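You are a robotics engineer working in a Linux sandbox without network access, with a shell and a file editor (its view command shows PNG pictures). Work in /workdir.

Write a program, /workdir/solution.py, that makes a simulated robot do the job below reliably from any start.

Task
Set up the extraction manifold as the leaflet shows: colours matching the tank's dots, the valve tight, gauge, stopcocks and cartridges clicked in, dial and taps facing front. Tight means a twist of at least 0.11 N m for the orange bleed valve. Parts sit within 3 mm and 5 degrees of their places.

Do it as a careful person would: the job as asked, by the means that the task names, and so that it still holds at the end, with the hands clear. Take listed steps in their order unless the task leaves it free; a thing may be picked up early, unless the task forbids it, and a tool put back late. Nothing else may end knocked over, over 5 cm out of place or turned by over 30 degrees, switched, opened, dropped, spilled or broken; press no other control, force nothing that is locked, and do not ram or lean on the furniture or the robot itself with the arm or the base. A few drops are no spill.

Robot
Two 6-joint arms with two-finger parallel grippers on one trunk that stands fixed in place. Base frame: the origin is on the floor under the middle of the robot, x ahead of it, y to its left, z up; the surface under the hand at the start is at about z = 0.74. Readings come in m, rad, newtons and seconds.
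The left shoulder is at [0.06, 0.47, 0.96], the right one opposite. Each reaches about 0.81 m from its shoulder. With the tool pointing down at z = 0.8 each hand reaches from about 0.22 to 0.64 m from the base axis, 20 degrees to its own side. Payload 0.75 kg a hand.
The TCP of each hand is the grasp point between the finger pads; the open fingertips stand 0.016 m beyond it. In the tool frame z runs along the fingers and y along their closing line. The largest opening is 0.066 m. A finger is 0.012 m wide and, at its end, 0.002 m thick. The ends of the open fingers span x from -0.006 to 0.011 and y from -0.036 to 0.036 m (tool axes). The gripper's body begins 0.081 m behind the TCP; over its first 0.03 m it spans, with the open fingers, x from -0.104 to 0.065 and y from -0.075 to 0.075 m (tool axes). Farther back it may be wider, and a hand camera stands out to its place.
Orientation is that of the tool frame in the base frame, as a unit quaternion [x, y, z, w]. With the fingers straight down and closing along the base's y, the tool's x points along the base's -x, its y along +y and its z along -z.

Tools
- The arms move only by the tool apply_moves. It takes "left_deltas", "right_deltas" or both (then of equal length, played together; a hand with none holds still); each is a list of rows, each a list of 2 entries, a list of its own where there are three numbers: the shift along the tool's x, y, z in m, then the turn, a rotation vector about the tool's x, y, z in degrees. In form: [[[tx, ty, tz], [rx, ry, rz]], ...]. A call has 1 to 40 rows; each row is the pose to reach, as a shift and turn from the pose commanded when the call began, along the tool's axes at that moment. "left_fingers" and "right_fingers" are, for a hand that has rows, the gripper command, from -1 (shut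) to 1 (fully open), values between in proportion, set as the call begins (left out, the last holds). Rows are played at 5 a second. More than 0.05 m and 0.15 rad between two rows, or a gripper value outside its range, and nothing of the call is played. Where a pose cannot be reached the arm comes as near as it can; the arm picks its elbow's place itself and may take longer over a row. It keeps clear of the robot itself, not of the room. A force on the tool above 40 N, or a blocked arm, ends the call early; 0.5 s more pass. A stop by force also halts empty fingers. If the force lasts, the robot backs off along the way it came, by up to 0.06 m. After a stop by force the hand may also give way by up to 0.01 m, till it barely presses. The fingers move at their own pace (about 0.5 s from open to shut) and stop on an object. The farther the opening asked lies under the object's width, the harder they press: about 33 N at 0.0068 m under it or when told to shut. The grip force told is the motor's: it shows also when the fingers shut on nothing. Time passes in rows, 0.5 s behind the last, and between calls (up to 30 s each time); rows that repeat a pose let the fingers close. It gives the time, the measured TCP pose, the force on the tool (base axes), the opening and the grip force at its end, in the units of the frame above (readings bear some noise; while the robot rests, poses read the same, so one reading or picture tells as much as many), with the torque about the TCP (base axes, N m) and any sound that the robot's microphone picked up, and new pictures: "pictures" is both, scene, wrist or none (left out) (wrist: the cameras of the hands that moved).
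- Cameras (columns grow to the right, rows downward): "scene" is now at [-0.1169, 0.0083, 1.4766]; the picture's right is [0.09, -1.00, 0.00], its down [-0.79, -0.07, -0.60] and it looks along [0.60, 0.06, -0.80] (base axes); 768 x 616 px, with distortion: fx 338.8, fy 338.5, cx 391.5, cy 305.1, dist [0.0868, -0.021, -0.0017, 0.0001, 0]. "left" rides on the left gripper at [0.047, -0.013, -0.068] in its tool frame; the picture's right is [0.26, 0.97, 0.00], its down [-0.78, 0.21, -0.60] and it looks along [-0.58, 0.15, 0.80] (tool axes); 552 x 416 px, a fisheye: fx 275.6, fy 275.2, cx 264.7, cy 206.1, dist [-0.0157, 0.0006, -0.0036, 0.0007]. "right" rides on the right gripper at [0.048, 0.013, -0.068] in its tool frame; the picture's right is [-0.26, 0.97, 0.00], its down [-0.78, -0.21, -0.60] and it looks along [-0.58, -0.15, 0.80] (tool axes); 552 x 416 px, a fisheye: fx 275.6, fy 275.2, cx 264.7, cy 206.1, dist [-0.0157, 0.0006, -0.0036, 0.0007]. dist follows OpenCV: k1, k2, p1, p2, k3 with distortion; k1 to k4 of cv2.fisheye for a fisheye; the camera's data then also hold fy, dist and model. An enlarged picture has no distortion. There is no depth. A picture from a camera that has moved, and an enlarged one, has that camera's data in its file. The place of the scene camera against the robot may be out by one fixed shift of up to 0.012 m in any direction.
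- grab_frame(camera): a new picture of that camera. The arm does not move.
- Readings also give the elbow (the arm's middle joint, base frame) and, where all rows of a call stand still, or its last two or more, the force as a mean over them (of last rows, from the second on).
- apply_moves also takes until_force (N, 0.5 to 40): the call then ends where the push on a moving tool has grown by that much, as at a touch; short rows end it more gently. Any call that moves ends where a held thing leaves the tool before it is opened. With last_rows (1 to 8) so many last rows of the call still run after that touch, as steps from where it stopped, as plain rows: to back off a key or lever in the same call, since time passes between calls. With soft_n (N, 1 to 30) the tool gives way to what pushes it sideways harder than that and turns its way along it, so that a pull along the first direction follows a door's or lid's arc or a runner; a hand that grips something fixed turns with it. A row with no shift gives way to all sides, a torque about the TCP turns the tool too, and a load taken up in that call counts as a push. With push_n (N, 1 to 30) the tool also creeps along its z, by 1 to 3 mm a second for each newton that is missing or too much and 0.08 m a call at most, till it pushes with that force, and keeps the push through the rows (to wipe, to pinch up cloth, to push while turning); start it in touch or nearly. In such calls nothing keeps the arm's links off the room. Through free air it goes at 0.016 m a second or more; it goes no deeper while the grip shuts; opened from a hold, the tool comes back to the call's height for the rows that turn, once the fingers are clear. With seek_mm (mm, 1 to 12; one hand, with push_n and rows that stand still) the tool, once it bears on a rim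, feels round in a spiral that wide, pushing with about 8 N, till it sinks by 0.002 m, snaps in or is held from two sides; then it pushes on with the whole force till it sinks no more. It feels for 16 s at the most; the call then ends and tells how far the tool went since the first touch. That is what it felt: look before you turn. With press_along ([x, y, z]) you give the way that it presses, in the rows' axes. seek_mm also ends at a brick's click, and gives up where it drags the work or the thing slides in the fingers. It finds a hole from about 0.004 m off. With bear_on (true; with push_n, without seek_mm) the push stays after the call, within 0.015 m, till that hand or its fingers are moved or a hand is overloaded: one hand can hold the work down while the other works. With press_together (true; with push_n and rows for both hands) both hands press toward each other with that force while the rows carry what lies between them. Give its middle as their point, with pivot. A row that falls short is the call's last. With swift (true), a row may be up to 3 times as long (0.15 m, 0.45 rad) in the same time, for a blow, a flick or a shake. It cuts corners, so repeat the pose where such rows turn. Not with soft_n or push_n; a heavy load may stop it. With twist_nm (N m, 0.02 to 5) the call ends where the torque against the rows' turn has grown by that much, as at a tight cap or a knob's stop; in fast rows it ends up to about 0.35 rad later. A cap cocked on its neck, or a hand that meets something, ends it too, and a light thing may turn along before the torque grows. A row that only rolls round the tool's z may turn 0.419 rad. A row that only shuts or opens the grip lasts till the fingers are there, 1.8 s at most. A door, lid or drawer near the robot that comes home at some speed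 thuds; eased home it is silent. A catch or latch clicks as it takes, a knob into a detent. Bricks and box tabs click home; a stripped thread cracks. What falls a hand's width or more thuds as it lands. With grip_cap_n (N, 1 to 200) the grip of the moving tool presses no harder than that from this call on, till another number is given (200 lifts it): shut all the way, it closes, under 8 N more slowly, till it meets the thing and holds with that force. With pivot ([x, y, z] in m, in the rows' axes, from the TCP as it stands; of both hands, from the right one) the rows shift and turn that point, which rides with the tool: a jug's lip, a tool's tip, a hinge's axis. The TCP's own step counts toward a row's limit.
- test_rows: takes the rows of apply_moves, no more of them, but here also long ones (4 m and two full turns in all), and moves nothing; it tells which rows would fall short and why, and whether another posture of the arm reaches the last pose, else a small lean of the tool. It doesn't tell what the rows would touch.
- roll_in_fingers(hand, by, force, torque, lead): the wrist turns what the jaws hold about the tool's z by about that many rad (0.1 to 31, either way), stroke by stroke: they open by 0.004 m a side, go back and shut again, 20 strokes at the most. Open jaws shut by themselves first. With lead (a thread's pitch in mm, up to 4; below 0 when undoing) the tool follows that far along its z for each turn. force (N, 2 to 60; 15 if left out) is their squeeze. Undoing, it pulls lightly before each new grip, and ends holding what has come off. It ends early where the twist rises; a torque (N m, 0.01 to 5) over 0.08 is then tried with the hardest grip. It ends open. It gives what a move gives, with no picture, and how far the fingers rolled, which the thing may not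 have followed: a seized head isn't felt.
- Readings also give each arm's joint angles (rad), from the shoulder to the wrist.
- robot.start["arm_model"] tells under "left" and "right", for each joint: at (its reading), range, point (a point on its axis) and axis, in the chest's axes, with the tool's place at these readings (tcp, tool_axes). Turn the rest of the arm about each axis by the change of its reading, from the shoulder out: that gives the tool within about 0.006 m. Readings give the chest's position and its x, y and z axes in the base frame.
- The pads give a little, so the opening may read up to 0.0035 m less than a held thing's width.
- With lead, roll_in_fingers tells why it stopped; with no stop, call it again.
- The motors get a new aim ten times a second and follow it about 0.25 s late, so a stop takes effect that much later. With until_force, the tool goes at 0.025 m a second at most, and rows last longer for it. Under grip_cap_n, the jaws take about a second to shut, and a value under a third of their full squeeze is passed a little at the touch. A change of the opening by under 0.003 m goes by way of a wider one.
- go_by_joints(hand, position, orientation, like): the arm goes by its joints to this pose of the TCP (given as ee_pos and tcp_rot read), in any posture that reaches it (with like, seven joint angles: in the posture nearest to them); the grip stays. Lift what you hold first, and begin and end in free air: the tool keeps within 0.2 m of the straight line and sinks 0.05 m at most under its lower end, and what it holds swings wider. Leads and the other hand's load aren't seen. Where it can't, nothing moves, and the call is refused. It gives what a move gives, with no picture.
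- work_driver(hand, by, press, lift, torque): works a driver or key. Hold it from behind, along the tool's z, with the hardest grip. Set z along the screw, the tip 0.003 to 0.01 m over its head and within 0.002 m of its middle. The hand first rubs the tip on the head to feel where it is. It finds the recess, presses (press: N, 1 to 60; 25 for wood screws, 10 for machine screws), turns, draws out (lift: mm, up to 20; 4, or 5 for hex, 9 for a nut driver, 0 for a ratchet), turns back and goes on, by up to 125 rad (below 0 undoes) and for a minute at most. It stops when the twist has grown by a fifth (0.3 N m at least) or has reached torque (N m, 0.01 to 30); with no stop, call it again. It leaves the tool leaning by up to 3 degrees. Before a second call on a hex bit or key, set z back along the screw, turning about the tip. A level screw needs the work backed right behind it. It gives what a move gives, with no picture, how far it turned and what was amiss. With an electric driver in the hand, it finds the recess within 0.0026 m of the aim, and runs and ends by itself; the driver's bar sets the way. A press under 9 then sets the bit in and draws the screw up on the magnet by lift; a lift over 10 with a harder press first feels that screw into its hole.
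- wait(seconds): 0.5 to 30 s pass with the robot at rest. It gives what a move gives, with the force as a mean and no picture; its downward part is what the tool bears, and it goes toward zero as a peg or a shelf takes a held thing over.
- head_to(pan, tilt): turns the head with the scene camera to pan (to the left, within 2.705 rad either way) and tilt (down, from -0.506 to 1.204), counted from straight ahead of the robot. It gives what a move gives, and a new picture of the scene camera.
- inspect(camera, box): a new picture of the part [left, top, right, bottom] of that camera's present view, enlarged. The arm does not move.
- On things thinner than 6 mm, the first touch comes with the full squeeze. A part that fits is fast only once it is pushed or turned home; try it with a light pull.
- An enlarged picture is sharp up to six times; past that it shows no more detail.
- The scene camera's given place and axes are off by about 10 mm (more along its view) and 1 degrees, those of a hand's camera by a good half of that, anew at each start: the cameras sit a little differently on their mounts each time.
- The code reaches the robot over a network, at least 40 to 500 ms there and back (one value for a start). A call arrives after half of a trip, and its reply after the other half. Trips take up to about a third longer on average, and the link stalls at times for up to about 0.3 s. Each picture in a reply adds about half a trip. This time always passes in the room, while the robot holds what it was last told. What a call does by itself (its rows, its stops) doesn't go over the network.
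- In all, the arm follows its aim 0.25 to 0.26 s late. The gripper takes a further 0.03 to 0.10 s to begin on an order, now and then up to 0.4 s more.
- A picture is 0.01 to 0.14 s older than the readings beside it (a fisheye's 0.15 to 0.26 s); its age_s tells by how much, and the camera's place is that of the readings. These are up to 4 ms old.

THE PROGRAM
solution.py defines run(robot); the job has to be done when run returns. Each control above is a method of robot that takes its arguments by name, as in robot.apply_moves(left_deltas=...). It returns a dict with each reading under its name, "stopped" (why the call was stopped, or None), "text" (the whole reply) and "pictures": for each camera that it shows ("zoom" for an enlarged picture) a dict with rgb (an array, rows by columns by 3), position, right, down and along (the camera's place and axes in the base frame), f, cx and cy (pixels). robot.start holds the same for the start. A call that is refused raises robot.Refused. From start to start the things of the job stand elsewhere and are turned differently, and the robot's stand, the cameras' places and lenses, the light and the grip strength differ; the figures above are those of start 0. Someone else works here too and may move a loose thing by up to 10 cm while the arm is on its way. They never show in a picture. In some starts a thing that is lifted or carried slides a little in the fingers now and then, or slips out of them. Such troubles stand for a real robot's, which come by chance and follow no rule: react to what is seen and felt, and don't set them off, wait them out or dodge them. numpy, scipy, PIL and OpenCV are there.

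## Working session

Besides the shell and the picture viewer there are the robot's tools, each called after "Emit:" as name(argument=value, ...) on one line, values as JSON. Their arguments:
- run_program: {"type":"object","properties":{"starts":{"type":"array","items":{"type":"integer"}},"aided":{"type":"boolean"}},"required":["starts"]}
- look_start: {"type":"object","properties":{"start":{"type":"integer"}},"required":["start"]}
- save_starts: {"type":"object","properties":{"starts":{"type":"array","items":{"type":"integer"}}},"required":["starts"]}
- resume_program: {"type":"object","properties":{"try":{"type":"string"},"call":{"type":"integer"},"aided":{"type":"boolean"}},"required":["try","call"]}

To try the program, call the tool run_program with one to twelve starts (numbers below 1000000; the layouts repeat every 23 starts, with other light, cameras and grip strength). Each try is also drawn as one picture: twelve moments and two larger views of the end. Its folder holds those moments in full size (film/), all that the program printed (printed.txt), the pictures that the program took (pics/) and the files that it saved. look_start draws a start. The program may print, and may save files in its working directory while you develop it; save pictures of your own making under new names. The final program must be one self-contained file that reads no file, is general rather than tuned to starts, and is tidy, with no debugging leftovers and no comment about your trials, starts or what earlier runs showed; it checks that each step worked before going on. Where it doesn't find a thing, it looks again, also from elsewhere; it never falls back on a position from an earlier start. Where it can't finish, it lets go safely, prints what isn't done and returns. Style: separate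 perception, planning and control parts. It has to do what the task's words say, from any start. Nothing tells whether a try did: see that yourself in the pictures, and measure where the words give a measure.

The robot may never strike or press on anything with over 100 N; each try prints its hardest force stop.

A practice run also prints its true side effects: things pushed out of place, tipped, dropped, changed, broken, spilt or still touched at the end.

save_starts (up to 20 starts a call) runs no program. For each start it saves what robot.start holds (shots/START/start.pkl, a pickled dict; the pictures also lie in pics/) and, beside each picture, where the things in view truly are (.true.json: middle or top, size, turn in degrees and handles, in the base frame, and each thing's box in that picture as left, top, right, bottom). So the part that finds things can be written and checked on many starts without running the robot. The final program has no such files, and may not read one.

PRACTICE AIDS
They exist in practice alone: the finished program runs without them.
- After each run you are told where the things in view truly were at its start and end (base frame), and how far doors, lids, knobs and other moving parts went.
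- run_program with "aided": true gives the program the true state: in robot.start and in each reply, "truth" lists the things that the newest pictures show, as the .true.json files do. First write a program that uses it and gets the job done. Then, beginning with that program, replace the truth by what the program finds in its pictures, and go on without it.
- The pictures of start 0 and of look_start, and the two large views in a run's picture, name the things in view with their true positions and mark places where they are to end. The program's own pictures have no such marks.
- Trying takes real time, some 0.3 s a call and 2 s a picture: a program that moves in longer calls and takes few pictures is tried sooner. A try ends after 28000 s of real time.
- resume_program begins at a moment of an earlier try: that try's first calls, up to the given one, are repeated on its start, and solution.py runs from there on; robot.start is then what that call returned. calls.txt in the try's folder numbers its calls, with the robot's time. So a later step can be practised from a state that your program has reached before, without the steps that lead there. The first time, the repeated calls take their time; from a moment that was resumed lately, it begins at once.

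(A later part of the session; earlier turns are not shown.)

Emit:
run_program(starts=[1,3,6], aided=true)

```text
start 1: the program ran to its end; ended at 979 s after 624 calls; force stops 8, the hardest at 40 N; side effects: spe lid is still touched; picture: runs/030_start1/film.png
truly, at the start (base frame, m): white tube rack middle [0.417, 0.304, 0.794], turned 88.0 degrees; cream manifold lid middle [0.644, 0.28, 0.769], turned -91.0 degrees; red collection tube middle [0.583, -0.447, 0.787], turned -90.0 degrees; yellow collection tube middle [0.583, -0.339, 0.787], turned -90.0 degrees; green collection tube middle [0.583, -0.501, 0.787], turned -90.0 degrees; blue collection tube middle [0.583, -0.393, 0.787], turned -90.0 degrees; red stopcock middle [0.398, -0.408, 0.765], turned -76.0 degrees; red extraction cartridge middle [0.523, -0.501, 0.786], turned -90.0 degrees; yellow stopcock middle [0.394, -0.497, 0.765], turned 140.0 degrees; yellow extraction cartridge middle [0.523, -0.447, 0.786], turned -90.0 degrees; green stopcock middle [0.404, -0.339, 0.766], turned -90.0 degrees; green extraction cartridge middle [0.523, -0.393, 0.786], turned -90.0 degrees; blue stopcock middle [0.394, -0.453, 0.765], turned 33.0 degrees; blue extraction cartridge middle [0.523, -0.339, 0.786], turned -90.0 degrees; vacuum gauge middle [0.464, -0.474, 0.78], turned -90.0 degrees; orange bleed valve middle [0.464, -0.366, 0.765], turned -90.0 degrees
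truly, at the end (base frame, m): white tube rack middle [0.536, -0.087, 0.798], turned 91.0 degrees; cream manifold lid middle [0.542, -0.002, 0.918], turned -87.0 degrees; red collection tube middle [0.535, -0.004, 0.796], turned 16.0 degrees; yellow collection tube middle [0.536, -0.045, 0.795], turned -75.0 degrees; green collection tube middle [0.536, -0.128, 0.795], turned -60.0 degrees; blue collection tube middle [0.537, -0.169, 0.795], turned 0.0 degrees; red stopcock middle [0.398, -0.408, 0.765], turned -76.0 degrees; red extraction cartridge middle [0.523, -0.501, 0.786], turned -90.0 degrees; yellow stopcock middle [0.394, -0.497, 0.765], turned 140.0 degrees; yellow extraction cartridge middle [0.523, -0.447, 0.786], turned -90.0 degrees; green stopcock middle [0.404, -0.339, 0.766], turned -90.0 degrees; green extraction cartridge middle [0.523, -0.393, 0.786], turned -90.0 degrees; blue stopcock middle [0.394, -0.453, 0.765], turned 33.0 degrees; blue extraction cartridge middle [0.523, -0.339, 0.786], turned -90.0 degrees; vacuum gauge middle [0.535, -0.248, 0.811], turned -89.0 degrees; orange bleed valve middle [0.531, 0.068, 0.796], turned -59.0 degrees
valve: it is not seen in the fingers, or its seat is not
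rack: it did not go down
rack: it did not go down
rack: it did not go down
rack: stopped in row 9 (right hand): the held thing left the tool; the commanded pose is now the measured one
lid: it is not seen in the fingers, or its seat is not
lid: stopped in row 4 (left hand): the force on the tool passed its limit at 40 N (the readings are from after the stop); the commanded pose is now the measured one
lid: stopped in row 4 (left hand): the force on the tool passed its limit at 40 N (the readings are from after the stop); the commanded pose is now the measured one
lid: stopped in row 4 (left hand): the force on the tool passed its limit at 40 N (the readings are from after the stop); the commanded pose is now the measured one
lid: stopped in row 4 (left hand): the force on the tool passed its limit at 40 N (the readings are from after the stop); the commanded pose is now the measured one
lid: stopped in row 2 (left hand): the force on the tool passed its limit at 40 N (the readings are from after the stop); the commanded pose is now the measured one
lid: stopped in row 3 (left hand): the force on the tool passed its limit at 40 N (the readings are from after the stop); the commanded pose is now the measured one
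lid: stopped in row 4 (left hand): the force on the tool passed its limit at 40 N (the readings are from after the stop); the commanded pose is now the measured one
Stopped: stopped in row 3 (left hand): the force on the tool passed its limit at 40 N (the readings are from after the stop); the commanded pose is now the measured one
Not done: lid, red stopcock, yellow stopcock, green stopcock, blue stopcock, red cartridge, yellow cartridge, green cartridge, blue cartridge

start 3: the program ran to its end; ended at 1020 s after 684 calls; force stops 8, the hardest at 40 N; side effects: none; picture: runs/030_start3/film.png
truly, at the start (base frame, m): white tube rack middle [0.323, 0.237, 0.794], turned 58.0 degrees; cream manifold lid middle [0.528, 0.265, 0.772], turned -89.0 degrees; red collection tube middle [0.533, -0.447, 0.787], turned -90.0 degrees; yellow collection tube middle [0.533, -0.339, 0.787], turned -90.0 degrees; green collection tube middle [0.533, -0.501, 0.787], turned -90.0 degrees; blue collection tube middle [0.533, -0.393, 0.787], turned -90.0 degrees; red stopcock middle [0.339, -0.386, 0.765], turned -67.0 degrees; red extraction cartridge middle [0.473, -0.501, 0.786], turned -90.0 degrees; yellow stopcock middle [0.354, -0.501, 0.766], turned -90.0 degrees; yellow extraction cartridge middle [0.473, -0.447, 0.786], turned -90.0 degrees; green stopcock middle [0.354, -0.339, 0.766], turned -90.0 degrees; green extraction cartridge middle [0.473, -0.393, 0.786], turned -90.0 degrees; blue stopcock middle [0.354, -0.447, 0.766], turned -90.0 degrees; blue extraction cartridge middle [0.473, -0.339, 0.786], turned -90.0 degrees; vacuum gauge middle [0.414, -0.474, 0.78], turned -90.0 degrees; orange bleed valve middle [0.398, -0.379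, 0.765], turned -127.0 degrees
truly, at the end (base frame, m): white tube rack middle [0.485, -0.089, 0.798], turned 90.0 degrees; cream manifold lid middle [0.484, -0.091, 0.868], turned -90.0 degrees; red collection tube middle [0.485, -0.007, 0.795], turned -14.0 degrees; yellow collection tube middle [0.486, -0.048, 0.795], turned -104.0 degrees; green collection tube middle [0.486, -0.13, 0.795], turned -60.0 degrees; blue collection tube middle [0.485, -0.17, 0.795], turned -14.0 degrees; red stopcock middle [0.479, -0.009, 0.878], turned -87.0 degrees; red extraction cartridge middle [0.483, -0.009, 0.923], turned -54.0 degrees; yellow stopcock middle [0.48, -0.049, 0.878], turned -93.0 degrees; yellow extraction cartridge middle [0.484, -0.049, 0.923], turned -76.0 degrees; green stopcock middle [0.48, -0.131, 0.878], turned -89.0 degrees; green extraction cartridge middle [0.484, -0.131, 0.923], turned 15.0 degrees; blue stopcock middle [0.481, -0.173, 0.878], turned -88.0 degrees; blue extraction cartridge middle [0.485, -0.173, 0.923], turned -44.0 degrees; vacuum gauge middle [0.485, -0.248, 0.811], turned -90.0 degrees; orange bleed valve middle [0.483, 0.068, 0.796], turned -109.0 degrees
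red tube: it did not go down
lid: stopped (left hand): the force on the tool passed its limit at 40 N (the readings are from after the stop); the commanded pose is now the measured one
lid: stopped in row 4 (left hand): the force on the tool passed its limit at 40 N (the readings are from after the stop); the commanded pose is now the measured one
lid: stopped in row 4 (left hand): the force on the tool passed its limit at 40 N (the readings are from after the stop); the commanded pose is now the measured one
lid: stopped in row 4 (left hand): the force on the tool passed its limit at 40 N (the readings are from after the stop); the commanded pose is now the measured one
lid: stopped in row 4 (left hand): the force on the tool passed its limit at 40 N (the readings are from after the stop); the commanded pose is now the measured one
lid: stopped in row 4 (left hand): the force on the tool passed its limit at 40 N (the readings are from after the stop); the commanded pose is now the measured one
lid: stopped in row 4 (left hand): the force on the tool passed its limit at 40 N (the readings are from after the stop); the commanded pose is now the measured one
lid: stopped in row 4 (left hand): the force on the tool passed its limit at 40 N (the readings are from after the stop); the commanded pose is now the measured one
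green cartridge: it is not seen in the fingers, or its seat is not
The manifold is set up.

start 6: the program ran to its end; ended at 1180 s after 813 calls; force stops 0; side effects: none; picture: runs/030_start6/film.png
truly, at the start (base frame, m): white tube rack middle [0.3, 0.316, 0.793], turned 97.0 degrees; cream manifold lid middle [0.54, 0.455, 0.772], turned 68.0 degrees; red collection tube middle [0.532, -0.299, 0.787], turned -91.0 degrees; yellow collection tube middle [0.535, -0.191, 0.787], turned -91.0 degrees; green collection tube middle [0.531, -0.353, 0.787], turned -91.0 degrees; blue collection tube middle [0.534, -0.245, 0.787], turned -91.0 degrees; red stopcock middle [0.355, -0.24, 0.766], turned -91.0 degrees; red extraction cartridge middle [0.471, -0.351, 0.786], turned -91.0 degrees; yellow stopcock middle [0.352, -0.348, 0.766], turned -91.0 degrees; yellow extraction cartridge middle [0.473, -0.297, 0.786], turned -91.0 degrees; green stopcock middle [0.356, -0.186, 0.766], turned -91.0 degrees; green extraction cartridge middle [0.474, -0.243, 0.786], turned -91.0 degrees; blue stopcock middle [0.352, -0.314, 0.765], turned -20.0 degrees; blue extraction cartridge middle [0.475, -0.189, 0.786], turned -91.0 degrees; vacuum gauge middle [0.413, -0.323, 0.78], turned -91.0 degrees; orange bleed valve middle [0.416, -0.215, 0.765], turned -91.0 degrees
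truly, at the end (base frame, m): white tube rack middle [0.485, 0.061, 0.798], turned -89.0 degrees; cream manifold lid middle [0.484, 0.061, 0.868], turned -89.0 degrees; red collection tube middle [0.484, 0.143, 0.795], turned -75.0 degrees; yellow collection tube middle [0.485, 0.103, 0.795], turned -31.0 degrees; green collection tube middle [0.487, 0.021, 0.795], turned 14.0 degrees; blue collection tube middle [0.487, -0.02, 0.795], turned -31.0 degrees; red stopcock middle [0.479, 0.143, 0.878], turned -88.0 degrees; red extraction cartridge middle [0.483, 0.143, 0.923], turned -165.0 degrees; yellow stopcock middle [0.479, 0.102, 0.878], turned -88.0 degrees; yellow extraction cartridge middle [0.483, 0.103, 0.923], turned 80.0 degrees; green stopcock middle [0.481, 0.021, 0.878], turned -92.0 degrees; green extraction cartridge middle [0.485, 0.021, 0.923], turned -34.0 degrees; blue stopcock middle [0.481, -0.02, 0.878], turned -87.0 degrees; blue extraction cartridge middle [0.485, -0.02, 0.923], turned -75.0 degrees; vacuum gauge middle [0.485, -0.097, 0.811], turned -91.0 degrees; orange bleed valve middle [0.483, 0.219, 0.796], turned -75.0 degrees
rack: stopped in row 9 (left hand): the held thing left the tool; the commanded pose is now the measured one
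rack: stopped in row 6 (left hand): the held thing left the tool; the commanded pose is now the measured one
yellow stopcock: it is out of reach
yellow cartridge: it is out of reach
yellow cartridge: it is out of reach
The manifold is set up.
```

```bash
cd /workdir; dev/lg 030_start1 | grep -v " 1/1 s " | sed -e 's/the force on the tool passed its limit at 40 N (the readings are from after the stop)/40N/' | cut -c1-165 | tail -n +12
```

```text
 v9 ok 1/1 r tank 65/175 f71 s2.1 [1.2 0.5 -0. 0. 0. 0.1] 
 v10 ok 1/1 r tank 72/256 f65 s1.8 [0.4 0.2 -0. -0. -0. -0. ] 
 v11 ok 1/1 r tray 81/114 valve 89/19 f50 s2.8 [0.4 -0.4 -0. -0. -0. -0. ] 
PLAN call 55 valve right to [0.38 0. ] tilt 0 h 24 lean 10 pick 8@-0 put 10@45 gap 7.0 1.2s
 v12 ok 1/1 r valve 71/104 tray 0/0 f0 s1.9 [-0.6 -0.3 -0.1 -0.5 1.2 0.1] err [-7.2 -3.4 0.2] tilt 0/3
 v13 FAIL 1/3 r valve 38/108 f89 s1.5 [0. 0. 0. 0. 0. 0.] err [-8.2 -2.9 -0.7] tilt 0/3 alt 0.38 0.39 0.36
MISHAP call 62 valve it is not seen in the fingers, or its seat is not | look_in_hand < take < step
 v14 ok 1/3 s tank 44/368 s0.9 [-0.2 0. 0. 0. 0. 0. ] alt 0.44 0.45 0.44
SURVEY call 83 tank [0.529 -0.094 0.74 ] lost [] lying []
PLAN call 83 valve right to [0.38 0. ] tilt 0 h 24 lean 10 pick 8@0 put 10@44 held 0.1s
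 v32 ok 1/3 r valve 60/108 f97 s1.8 [0.8 0.3 0.5 1.6 -0.7 -0. ] err [-5.9 -3.1 1.8] tilt 2/1 alt 0.60 0.61 0.60
 hover call 89 [-0.1 -0.2 2.1 -0. 0.4 -0. ] inhand [0.8 0.3 0.5 1.6 -0.7 -0. ] w 24.5 calls 6
 lower 2.2 calls 2 off [2.2 1.6]
 v33 ok 1/2 r+s valve 54/112,72/29 f100 s2.6 [-1.3 0.1 -1.8 1.7 3.6 0. ] err [-6.7 -3.7 0.4] tilt 0/4 alt 0.57 0.56
PLAN call 95 valve left final h 24 lean 30 pick 28@-30 put 30@-45 gap 7.0 0.1s
 v35 FAIL 1/2 l valve 43/126 f0 s1.7 [0. 0. 0. 0. 0. 0.] err [-6.7 -3.7 0.4] tilt 0/4 alt 0.43 0.45
 v36 pin valve True 0.52 0.33 0.51 0.39 0.49 [0.391 -0. 0.755] err [2.2 -5.1 -0.5] tilt 0/57
PLAN call 99 valve left final h 24 lean 30 pick 28@-217 put 30@-45 gap 7.0 0.0s
 v37 FAIL 1/2 l valve 22/130 f50 s1.5 [0. 0. 0. 0. 0. 0.] err [2.2 -5.1 -0.5] tilt 0/57 alt 0.22 0.25
 v38 pin valve True 0.58 0.32 0.33 0.31 0.59 [0.385 0.003 0.754] err [-3.7 -1.6 -1.1] tilt 0/1
PLAN call 102 valve left final h 24 lean 30 pick 29@-30 put 30@-45 gap 7.0 0.0s
 v39 ok 1/2 l valve 47/116 f50 s2.0 [-1.6 0.5 0.2 0.6 1.8 -0. ] err [-4.8 -1.3 -0.8] tilt 0/3 alt 0.47 0.47
 v40 ok 1/3 l valve 47/115 f100 s2.2 [3. -1.1 -0.3 -1.6 -4.2 -0.1] err [-4.4 -1.3 -1.4] tilt 1/1 alt 0.47 0.48 0.47
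 v41 ok 1/4 l+s valve 61/113,0/2 tank 83/89,97/36 f100 s2.4 [-1.4 0.6 0.3 1.6 3.2 -0.1] err [-5.3 -2.1 2.6] tilt 2/4 alt 0.60 0.60 0.58 0.57
 v43 ok 1/4 l+s valve 54/116,0/0 tank 86/90,100/13 f100 s2.6 [-0.1 0.1 0.1 0.2 -0.2 0. ] err [-5.3 -2.4 1.8] tilt 2/0 alt 0.54 0.50 0.53 0.53
 hover call 122 [0.1 0. 13.3 -0. -0.1 0.1] inhand [-0.3 0.2 1.2 0.2 -1. -0. ] w 24.2 calls 13
 lower 9.8 calls 1 off [0.6 -0.7]
 call 126  ['went: [-0.0002, 0.0006, -0.0051]', 'sank; ']
 v45 ok 1/1 l+s valve 68/112,100/24 tank 59/58,100/23 f0 s1.9 [-0.7 -0.3 0.9 0.5 2.2 -0. ] err [-5.3 -2.7 0.7] tilt 0/2
 v47 ok 1/1 l+s valve 73/108,65/31 tank 74/62,80/25 f100 s2.6 [0.1 -0.5 -0.6 -1.2 0.5 0. ] err [-5.1 -2.9 0.2] tilt 0/3
 v49 ok 1/1 l+s valve 76/110,73/33 tank 74/54,76/21 f100 s3.9 [-0. -0.3 -4.1 -0.4 0.2 -0. ] err [-5.3 -2.2 -0. ] tilt 0/3
 tighten call 219 ('left', 10, 30.349660386415994) 12 3 11 12 14 5 4 10 17 1 -0 18 14 4 25 34
SEATED call 219 t 455 real 532 valve misfit 1.0 -0.7 2.9 0.0 [0.531, 0.068, 0.796] -59.0 0
PLAN call 219 gauge right final h 44 lean 10 pick 11@89 put 10@-270 gap 7.0 0.1s
 v51 ok 1/1 r gauge 96/84 tray 0/0 f100 s1.3 [-0.3 -0. -0. -0. 0.1 0.9] err [-6.5 -2.2 0.1] tilt 0/1 yaw 0/0.1
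 v52 ok 1/1 r gauge 96/80 f91 s0.7 [0.3 0.5 -0.2 0.2 -0.5 0.3] err [-5.5 -1.8 -0.6] tilt 0/1 yaw 0/0.2
 v53 ok 1/1 r+s gauge 92/98,67/58 tank 94/111,78/55 f100 s2.2 [-0. -1.1 0.4 -1.1 0.1 -0.1] err [-5.4 -3.2 -0.4] tilt 1/1 yaw 0/0.4
 v55 ok 1/1 r+s gauge 84/106,62/55 tank 83/66,81/47 f100 s2.1 [0.1 -0.8 0.1 -1. -0.1 -0.1] err [-6. -2.8 -0.5] tilt 0/1 yaw 0/0.4
 hover call 238 [-0. 0. 13.4 -0.1 -0.1 0.1] inhand [0.8 -2. 1.1 -1.9 -0.5 0.2] w 19.3 calls 11
 call 239  ['went: [-0.0003, -0.0001, -0.0103]', 'heard: snap', 'sank; ']
 v57 ok 1/1 r+s gauge 94/100,65/66 tank 75/32,95/39 f100 s2.0 [-0.7 0.1 1. 0.1 0.9 -0.1] err [-5.7 -2.4 -0.4] tilt 0/1 yaw 1/0.8
SEATED call 243 t 491 real 572 gauge misfit 0.1 -0.5 0.6 0.2 [0.535, -0.248, 0.811] -89.0 0
PLAN call 243 rack left to [0.35 0.08] tilt 0 h 76 lean -0 pick 0@-47 put 0@-30 gap 7.0 0.5s
 v59 ok 1/1 l rack 94/119 f100 s0.7 [-0.2 0. -0. -0. -0. 0. ] err [-4.5 -2.3 0.1] tilt 0/0 yaw 178/-1.6
 v60 ok 1/1 l rack 97/70 f92 s1.5 [1.6 0.2 0.3 -0.1 -0.4 0. ] err [-4. -2.2 0.8] tilt 0/0 yaw 178/-1.5
 v61 ok 1/1 l rack 96/71 f92 s0.7 [0.1 0.1 -0.1 -0.1 0.1 -0. ] err [-4.1 -1.2 -0. ] tilt 1/0 yaw -165/15.0
 hover call 264 [-0.2 -0.4 2.6 0. -0.1 0. ] inhand [1. -0.9 0.5 -0.3 -0. -0.2] w 15.2 calls 12
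 lower -0.6 calls 3 off [-0.2 -0.3]
 v62 ok 1/1 l+s rack 97/110,100/184 f100 s1.8 [-0.2 -1. 0.8 0.2 -0.1 -0.1] err [-4.2 -2.5 -0.1] tilt 0/0 yaw -165/14.9
PLAN call 271 rack right final h 76 lean 20 pick 20@60 put 20@46 gap 7.0 0.0s
 v64 ok 1/1 r rack 98/132 f100 s1.1 [-0.1 -0.1 0. -0. -0. -0.1] err [-4.3 -2.6 -0. ] tilt 0/0 yaw -165/14.8
 v65 ok 1/1 r rack 94/100 f93 s2.0 [1.6 1.9 0.8 0.1 -0.3 0.2] err [-4.3 -2.8 0. ] tilt 0/0 yaw -165/14.9
 v66 ok 1/1 r+s rack 95/97,87/164 tank 79/57,94/204 f70 s2.2 [-0.2 -0. -0.2 -0.1 0.3 0. ] err [-4.3 -2.7 0.2] tilt 0/0 yaw -179/0.8
 v68 ok 2/4 r+s rack 92/102,87/162 tank 53/74,96/207 f81 s7.2 [0. -0.2 -0.5 -0.2 0.1 -0.1] err [-4.1 -3.1 -0.6] tilt 0/0 yaw -179/0.7 alt 0.90 0.89 0.89 0.91
 hover call 292 [0.2 0.2 100.8 0. -0.2 0. ] inhand [0.4 0.6 -0. -0.1 0.3 0. ] w 15.0 calls 13
 lower 46.7 calls 5 off [2. 1.7]
MISHAP call 297 rack it did not go down | place < step
 v70 ok 1/3 s tank 39/323 valve 100/28 s0.8 [0.2 0. -0.1 0. -0. 0. ] alt 0.39 0.39 0.40
SURVEY call 316 tank [0.528 -0.092 0.74 ] lost [] lying []
PLAN call 316 rack right final h 76 lean 20 pick 9@0 put 20@46 held 0.0s
 v86 ok 1/1 r+s rack 96/97,87/164 tank 84/55,94/190 f75 s1.5 [-0.1 -0. 0.6 0.2 -0.1 0.1] err [-4.5 -3.2 -0.5] tilt 0/0 yaw -179/0.7
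 v88 ok 1/1 r+s rack 97/106,88/162 tank 70/70,90/209 f81 s3.3 [0.1 0. 0.1 0. -0.1 -0.1] err [-4.8 -3.1 0.1] tilt 0/0 yaw -179/0.7
 hover call 325 [-0.1 0.2 101. -0.1 0.1 0. ] inhand [0. -0. 0.7 0.2 -0.2 0. ] w 15.0 calls 9
 lower 30.9 calls 6 off [-0.1 -0.2]
MISHAP call 331 rack it did not go down | place < step
 v90 ok 1/3 s tank 38/323 valve 100/28 s0.4 [0.1 0. -0. 0. -0. 0. ] alt 0.38 0.38 0.38
SURVEY call 352 tank [0.528 -0.092 0.74 ] lost ['yellow stopcock'] lying []
PLAN call 352 rack right final h 75 lean 20 pick 9@0 put 20@46 held 0.0s
 v106 ok 1/1 r+s rack 94/96,87/162 tank 75/55,93/194 f75 s0.9 [-0.2 -0.2 0.1 0. 0. 0.1] err [-4.1 -2.8 -0. ] tilt 0/0 yaw -179/0.7
 v108 ok 1/1 r+s rack 97/104,90/162 tank 68/69,92/207 f75 s1.5 [0.1 -0. -0. -0. -0. -0. ] err [-4.6 -2.7 -0.6] tilt 0/0 yaw -179/0.6
 hover call 365 [0.1 0.2 100.2 -0. -0.1 -0.1] inhand [-0.2 -0.2 0. -0. -0. 0. ] w 15.0 calls 13
 lower 79.5 calls 2 off [1.3 1.6]
MISHAP call 367 rack it did not go down | place < step
 v110 ok 1/3 s tank 39/323 valve 100/28 s0.3 [0.1 -0. -0. 0. -0. 0. ] alt 0.39 0.39 0.40
SURVEY call 387 tank [0.528 -0.092 0.74 ] lost ['yellow stopcock'] lying []
PLAN call 387 rack right to [0.35 0.04] tilt 0 h 75 lean 20 pick 9@0 put 20@75 held 0.4s
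 v125 ok 1/1 r rack 93/100 f89 s0.2 [-0.2 -0.1 0.1 -0. 0. 0. ] err [-3.2 -2.2 0.2] tilt 0/0 yaw -150/29.9
 hover call 395 [-0. -0.2 2. -0.1 -0.1 0.2] inhand [-0.2 -0.1 0.1 -0. 0. 0. ] w 15.0 calls 8
 lower -0.1 calls 3 off [0.2 1.4]
 v126 ok 1/1 r+s rack 97/115,96/142 f87 s1.2 [-0.6 -0.6 0.6 -0.2 0.2 0.1] err [-4.9 -2. 0.3] tilt 0/0 yaw -150/29.9
PLAN call 402 rack right final h 76 lean 20 pick 20@15 put 20@-14 gap 7.0 0.0s
 v128 ok 1/1 r rack 100/123 f90 s1.2 [-0.1 0. -0.1 0. 0.1 0.1] err [-5. -2. 0.2] tilt 0/0 yaw -150/30.0
 v129 ok 1/1 r rack 86/104 f93 s0.9 [0.4 0.1 0.1 -0.1 0.2 -0.2] err [-4.8 -3.4 0.2] tilt 0/0 yaw -151/29.4
 call 410  ['heard: thud', 'stopped in row 9 (right hand): the held thing left the tool; ']
MISHAP call 410 rack stopped in row 9 (right hand): the held thing left the tool;  | heed < play < follow < go < travel < bring < place < step
 v145 pin rack True 1.00 1.00 1.00 [0.347 0.054 0.785] err [-4.3 -2.9 0.5] tilt 0/0 yaw -141/39.2
 v146 pin yellow stopcock True 0.79 0.58 0.69 0.68 0.79 [0.388 -0.499 0.766] err [-6.1 -1.9 0.5] tilt 0/0 yaw -131/-130.2
SURVEY call 433 tank [0.528 -0.092 0.74 ] lost [] lying []
PLAN call 433 rack right final h 76 lean 20 pick 20@-231 put 20@-269 gap 7.0 0.0s
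 v147 ok 1/1 r rack 97/173 f100 s1.4 [0.2 -0.1 -0.3 -0. -0.1 0. ] err [-4.2 -2.9 0.2] tilt 0/0 yaw -141/39.3
 v148 ok 1/1 r rack 92/65 f88 s0.7 [0.4 0.9 0.2 0.4 -0. -0.1] err [-4.4 -3.2 0.2] tilt 0/1 yaw -141/38.9
 v149 ok 1/1 r+s rack 84/92,92/167 tank 77/57,96/190 f89 s7.1 [0.2 -0.9 -7. -0.7 -0.2 0.7] err [-5.1 -2.8 -0.4] tilt 1/1 yaw -179/1.3
 v151 ok 1/1 r+s rack 75/116,90/167 tank 71/80,94/192 f90 s5.0 [0.1 -0. 0.1 -0. -0. -0. ] err [-4.1 -2.8 -0.6] tilt 0/0 yaw -179/0.6
 hover call 455 [-0.2 -0.3 99.1 -0.2 0. 0.2] inhand [0.1 -0.9 -5.4 -0.6 -0. 0.8] w 14.9 calls 15
 lower -0.1 calls 11 off [0.1 0.4]
 v153 ok 1/1 r+s rack 96/137,90/126 tank 59/135,78/221 f98 s1.5 [0.6 0.1 -0.3 -0.2 -0. -0. ] err [-5. -2.4 -0.3] tilt 0/0 yaw -179/0.6
SEATED call 470 t 757 real 937 rack misfit 1.1 -0.3 0.0 -0.1 [0.534, -0.089, 0.798] 91.0 0
PLAN call 470 red tube right final h 68 lean 30 pick 30@-30 put 30@76 gap 7.0 1.0s
 v155 ok 1/1 r tube 97/108 tray 68/65 f0 s1.2 [0. -0.3 -0.1 -0.1 -0. -0. ] err [-6.2 -2.4 0.2] tilt 0/0
 v156 ok 1/1 r tube 84/70 f88 s1.8 [0.9 -0.7 -0.9 -0.6 0.4 -0.1] err [-5.7 -3.1 -1.1] tilt 0/0
 v157 ok 1/1 r+s tube 92/90,100/14 rack 100/37,83/29 f87 s1.6 [-0.2 0.2 -0.1 0.2 0.2 0. ] err [-4.9 -3. 0.5] tilt 1/0
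 v159 ok 1/1 r+s tube 92/104,100/16 rack 96/27,81/26 f75 s1.6 [-0. 0.1 -0. 0.1 0. 0. ] err [-4.7 -2.8 0.5] tilt 0/0
 hover call 493 [0.3 0.4 40. -0. -0.2 0.2] inhand [-0.7 -0.5 -0.3 -0.4 0.7 -0.3] w 14.7 calls 16
 lower -0.2 calls 6 off [0.8 1.5]
 v161 ok 1/1 r+s tube 90/112,94/36 rack 100/45,73/22 f100 s2.4 [0.3 -0.5 0.8 0. -0.1 0. ] err [-4.6 -3.2 0.4] tilt 0/0
SEATED call 503 t 806 real 987 red tube misfit 1.1 0.7 0.4 0.0 [0.534, -0.004, 0.795] 16.0 0
PLAN call 503 yellow tube right final h 68 lean 30 pick 30@-15 put 30@0 gap 7.0 0.5s
 v163 ok 1/1 r tube 97/108 tray 59/56 f0 s2.1 [-0.4 0.4 0.2 0.1 0.1 0. ] err [-6.1 -2.1 0.5] tilt 0/0
 v164 ok 1/1 r tube 89/66 f81 s1.4 [1. -0.5 -0. -0.8 0. -0.1] err [-5.9 -2.8 -0.3] tilt 1/0
 v165 ok 1/1 r+s tube 86/91,43/30 rack 95/74,89/28 f76 s1.3 [-0.2 0. -0. 0. 0.2 0. ] err [-5.3 -2.5 1. ] tilt 1/0
 v167 ok 1/1 r+s tube 83/104,54/26 rack 98/57,79/19 f85 s1.5 [0. 0. 0.1 -0. -0.2 -0. ] err [-4.9 -2.6 0.9] tilt 1/0
 hover call 522 [-0.1 0.3 39.5 -0. 0.1 0. ] inhand [-0.9 -1.1 0. -1.1 0.1 -0. ] w 14.7 calls 12
 lower 2.9 calls 4 off [0.2 0.6]
 v169 ok 1/1 r+s tube 96/95,50/38 rack 89/27,87/15 f97 s2.6 [0.3 0.6 -1.5 0.1 0.2 0. ] err [-5.5 -2.8 1. ] tilt 0/1
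SEATED call 530 t 842 real 1030 yellow tube misfit 1.2 1.3 0.4 0.0 [0.535, -0.045, 0.795] -75.0 0
PLAN call 530 green tube right final h 68 lean 20 pick 20@-0 put 20@30 gap 7.0 0.1s
 v171 ok 1/1 r tube 94/118 tray 74/42 f0 s1.7 [0.6 -0.7 -0.7 0. 0. 0. ] err [-6.2 -2.6 -0.1] tilt 0/0
 v172 ok 1/1 r tube 95/64 f93 s1.3 [0.3 -0.2 -0.5 0. 0.6 0. ] err [-6.8 -2.5 -1.5] tilt 1/0
 v173 ok 1/1 r+s tube 91/90,100/15 rack 95/57,89/37 f90 s3.1 [-0.2 0. -0.2 0. 0.3 0. ] err [-5.4 -2.6 0.6] tilt 1/0
 v175 ok 1/1 r+s tube 94/117,100/15 rack 91/70,84/25 f90 s5.2 [-0.1 -0. 0. -0. 0.1 0. ] err [-4.6 -3.1 -0.3] tilt 0/0
 hover call 549 [-0.1 0.2 40.2 0. -0.2 0.3] inhand [-1. 0.2 0.3 0.2 1. 0.2] w 14.8 calls 12
 lower -0.5 calls 7 off [0.3 0.4]
 v177 ok 1/1 r+s tube 80/122,97/34 rack 97/35,95/19 f100 s2.3 [0.5 0.1 1.5 0. -0.1 -0. ] err [-5.6 -2.4 0.5] tilt 0/0
SEATED call 560 t 882 real 1071 green tube misfit 0.2 1.0 0.3 0.0 [0.536, -0.128, 0.795] -60.0 0
PLAN call 560 blue tube right final h 68 lean 10 pick 10@-0 put 10@-270 gap 7.0 0.5s
 v179 ok 1/1 r tube 100/124 tray 73/37 f0 s1.8 [-0.5 0.3 0.2 0. -0. -0. ] err [-6.6 -2.2 0.5] tilt 0/0
 v180 ok 1/1 r tube 94/65 f88 s1.0 [1. 0.2 -0.7 0. -0.2 -0. ] err [-6.7 -3.1 -0.8] tilt 0/0
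 v181 ok 1/1 r+s tube 87/103,90/21 rack 97/71,88/24 f99 s1.4 [-0.4 -0. -0.4 0. 0.6 0. ] err [-5.4 -2.8 -0.1] tilt 1/0
 v183 ok 1/1 r+s tube 95/121,81/21 rack 97/72,91/22 f95 s1.5 [-0.1 -0. 0.1 -0. -0. -0. ] err [-5.1 -2.6 -0.5] tilt 0/0
 hover call 577 [-0.2 -0.1 39. 0.1 0. 0. ] inhand [-1. 0.4 -1.1 0.3 0.4 -0.1] w 14.9 calls 10
 lower 1.3 calls 5 off [0. -0.1]
 v185 ok 1/1 r+s tube 94/110,89/38 rack 93/29,95/21 f100 s1.4 [0.2 -0.1 -0.4 0.2 -0.4 -0. ] err [-4.9 -2.6 0.5] tilt 0/0
SEATED call 586 t 916 real 1109 blue tube misfit 0.1 0.8 0.3 0.0 [0.536, -0.169, 0.795] 0.0 0
PLAN call 586 lid left final h 36 lean 50 pick 46@-46 put 50@-44 gap 7.0 0.0s
 v187 ok 1/1 l lid 84/152 f86 s1.2 [0.2 -0.3 0.2 -0.1 -0. 0.2] err [-3.9 -2.5 -0.6] tilt 7/7 yaw -1/-1.1
 v188 ok 1/1 l lid 75/119 f83 s1.7 [1.4 -0. 0.8 -0.2 -0.1 -0.2] err [-4.1 -2.7 0. ] tilt 8/8 yaw -1/-1.1
 v189 FAIL 1/4 l+s lid 67/119,84/117 tank 60/48,27/162 f91 s2.2 [0. 0. 0. 0. 0. 0.] err [-3.6 -1.9 -0.8] tilt 1/1 yaw 1/0.9 alt 0.75 0.75 0.75 0.75
MISHAP call 599 lid it is not seen in the fingers, or its seat is not | look_in_hand < look < bring < place < step
 call 602  ['stopped in row 4 (left hand): 40N; ']
MISHAP in recover 602 stopped in row 4 (left hand): 40N;  | heed < play < follow < go < park < get_clear < recover
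 call 606  ['stopped in row 4 (left hand): 40N; ']
MISHAP in recover 606 stopped in row 4 (left hand): 40N;  | heed < play < follow < go < park < get_clear < recover
 call 610  ['stopped in row 4 (left hand): 40N; ']
MISHAP in recover 610 stopped in row 4 (left hand): 40N;  | heed < play < follow < go < park < get_clear < recover
 call 614  ['stopped in row 4 (left hand): 40N; ']
MISHAP in recover 614 stopped in row 4 (left hand): 40N;  | heed < play < follow < go < park < get_clear < recover
 call 615  ['stopped in row 2 (left hand): 40N; ']
MISHAP in recover 615 stopped in row 2 (left hand): 40N;  | heed < play < follow < shift < get_clear < recover
 call 619  ['stopped in row 3 (left hand): 40N; ']
MISHAP in recover 619 stopped in row 3 (left hand): 40N;  | heed < play < follow < go < park < get_clear < recover
 call 622  ['stopped in row 4 (left hand): 40N; ']
MISHAP in recover 622 stopped in row 4 (left hand): 40N;  | heed < play < follow < go < park < get_clear < recover
 call 624  ['stopped in row 3 (left hand): 40N; ']
END call 624 t 978 real 1192 cpu 106 undone ['lid', 'red stopcock', 'yellow stopcock', 'green stopcock', 'blue stopcock', 'red cartridge', 'yellow cartridge', 'green
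```

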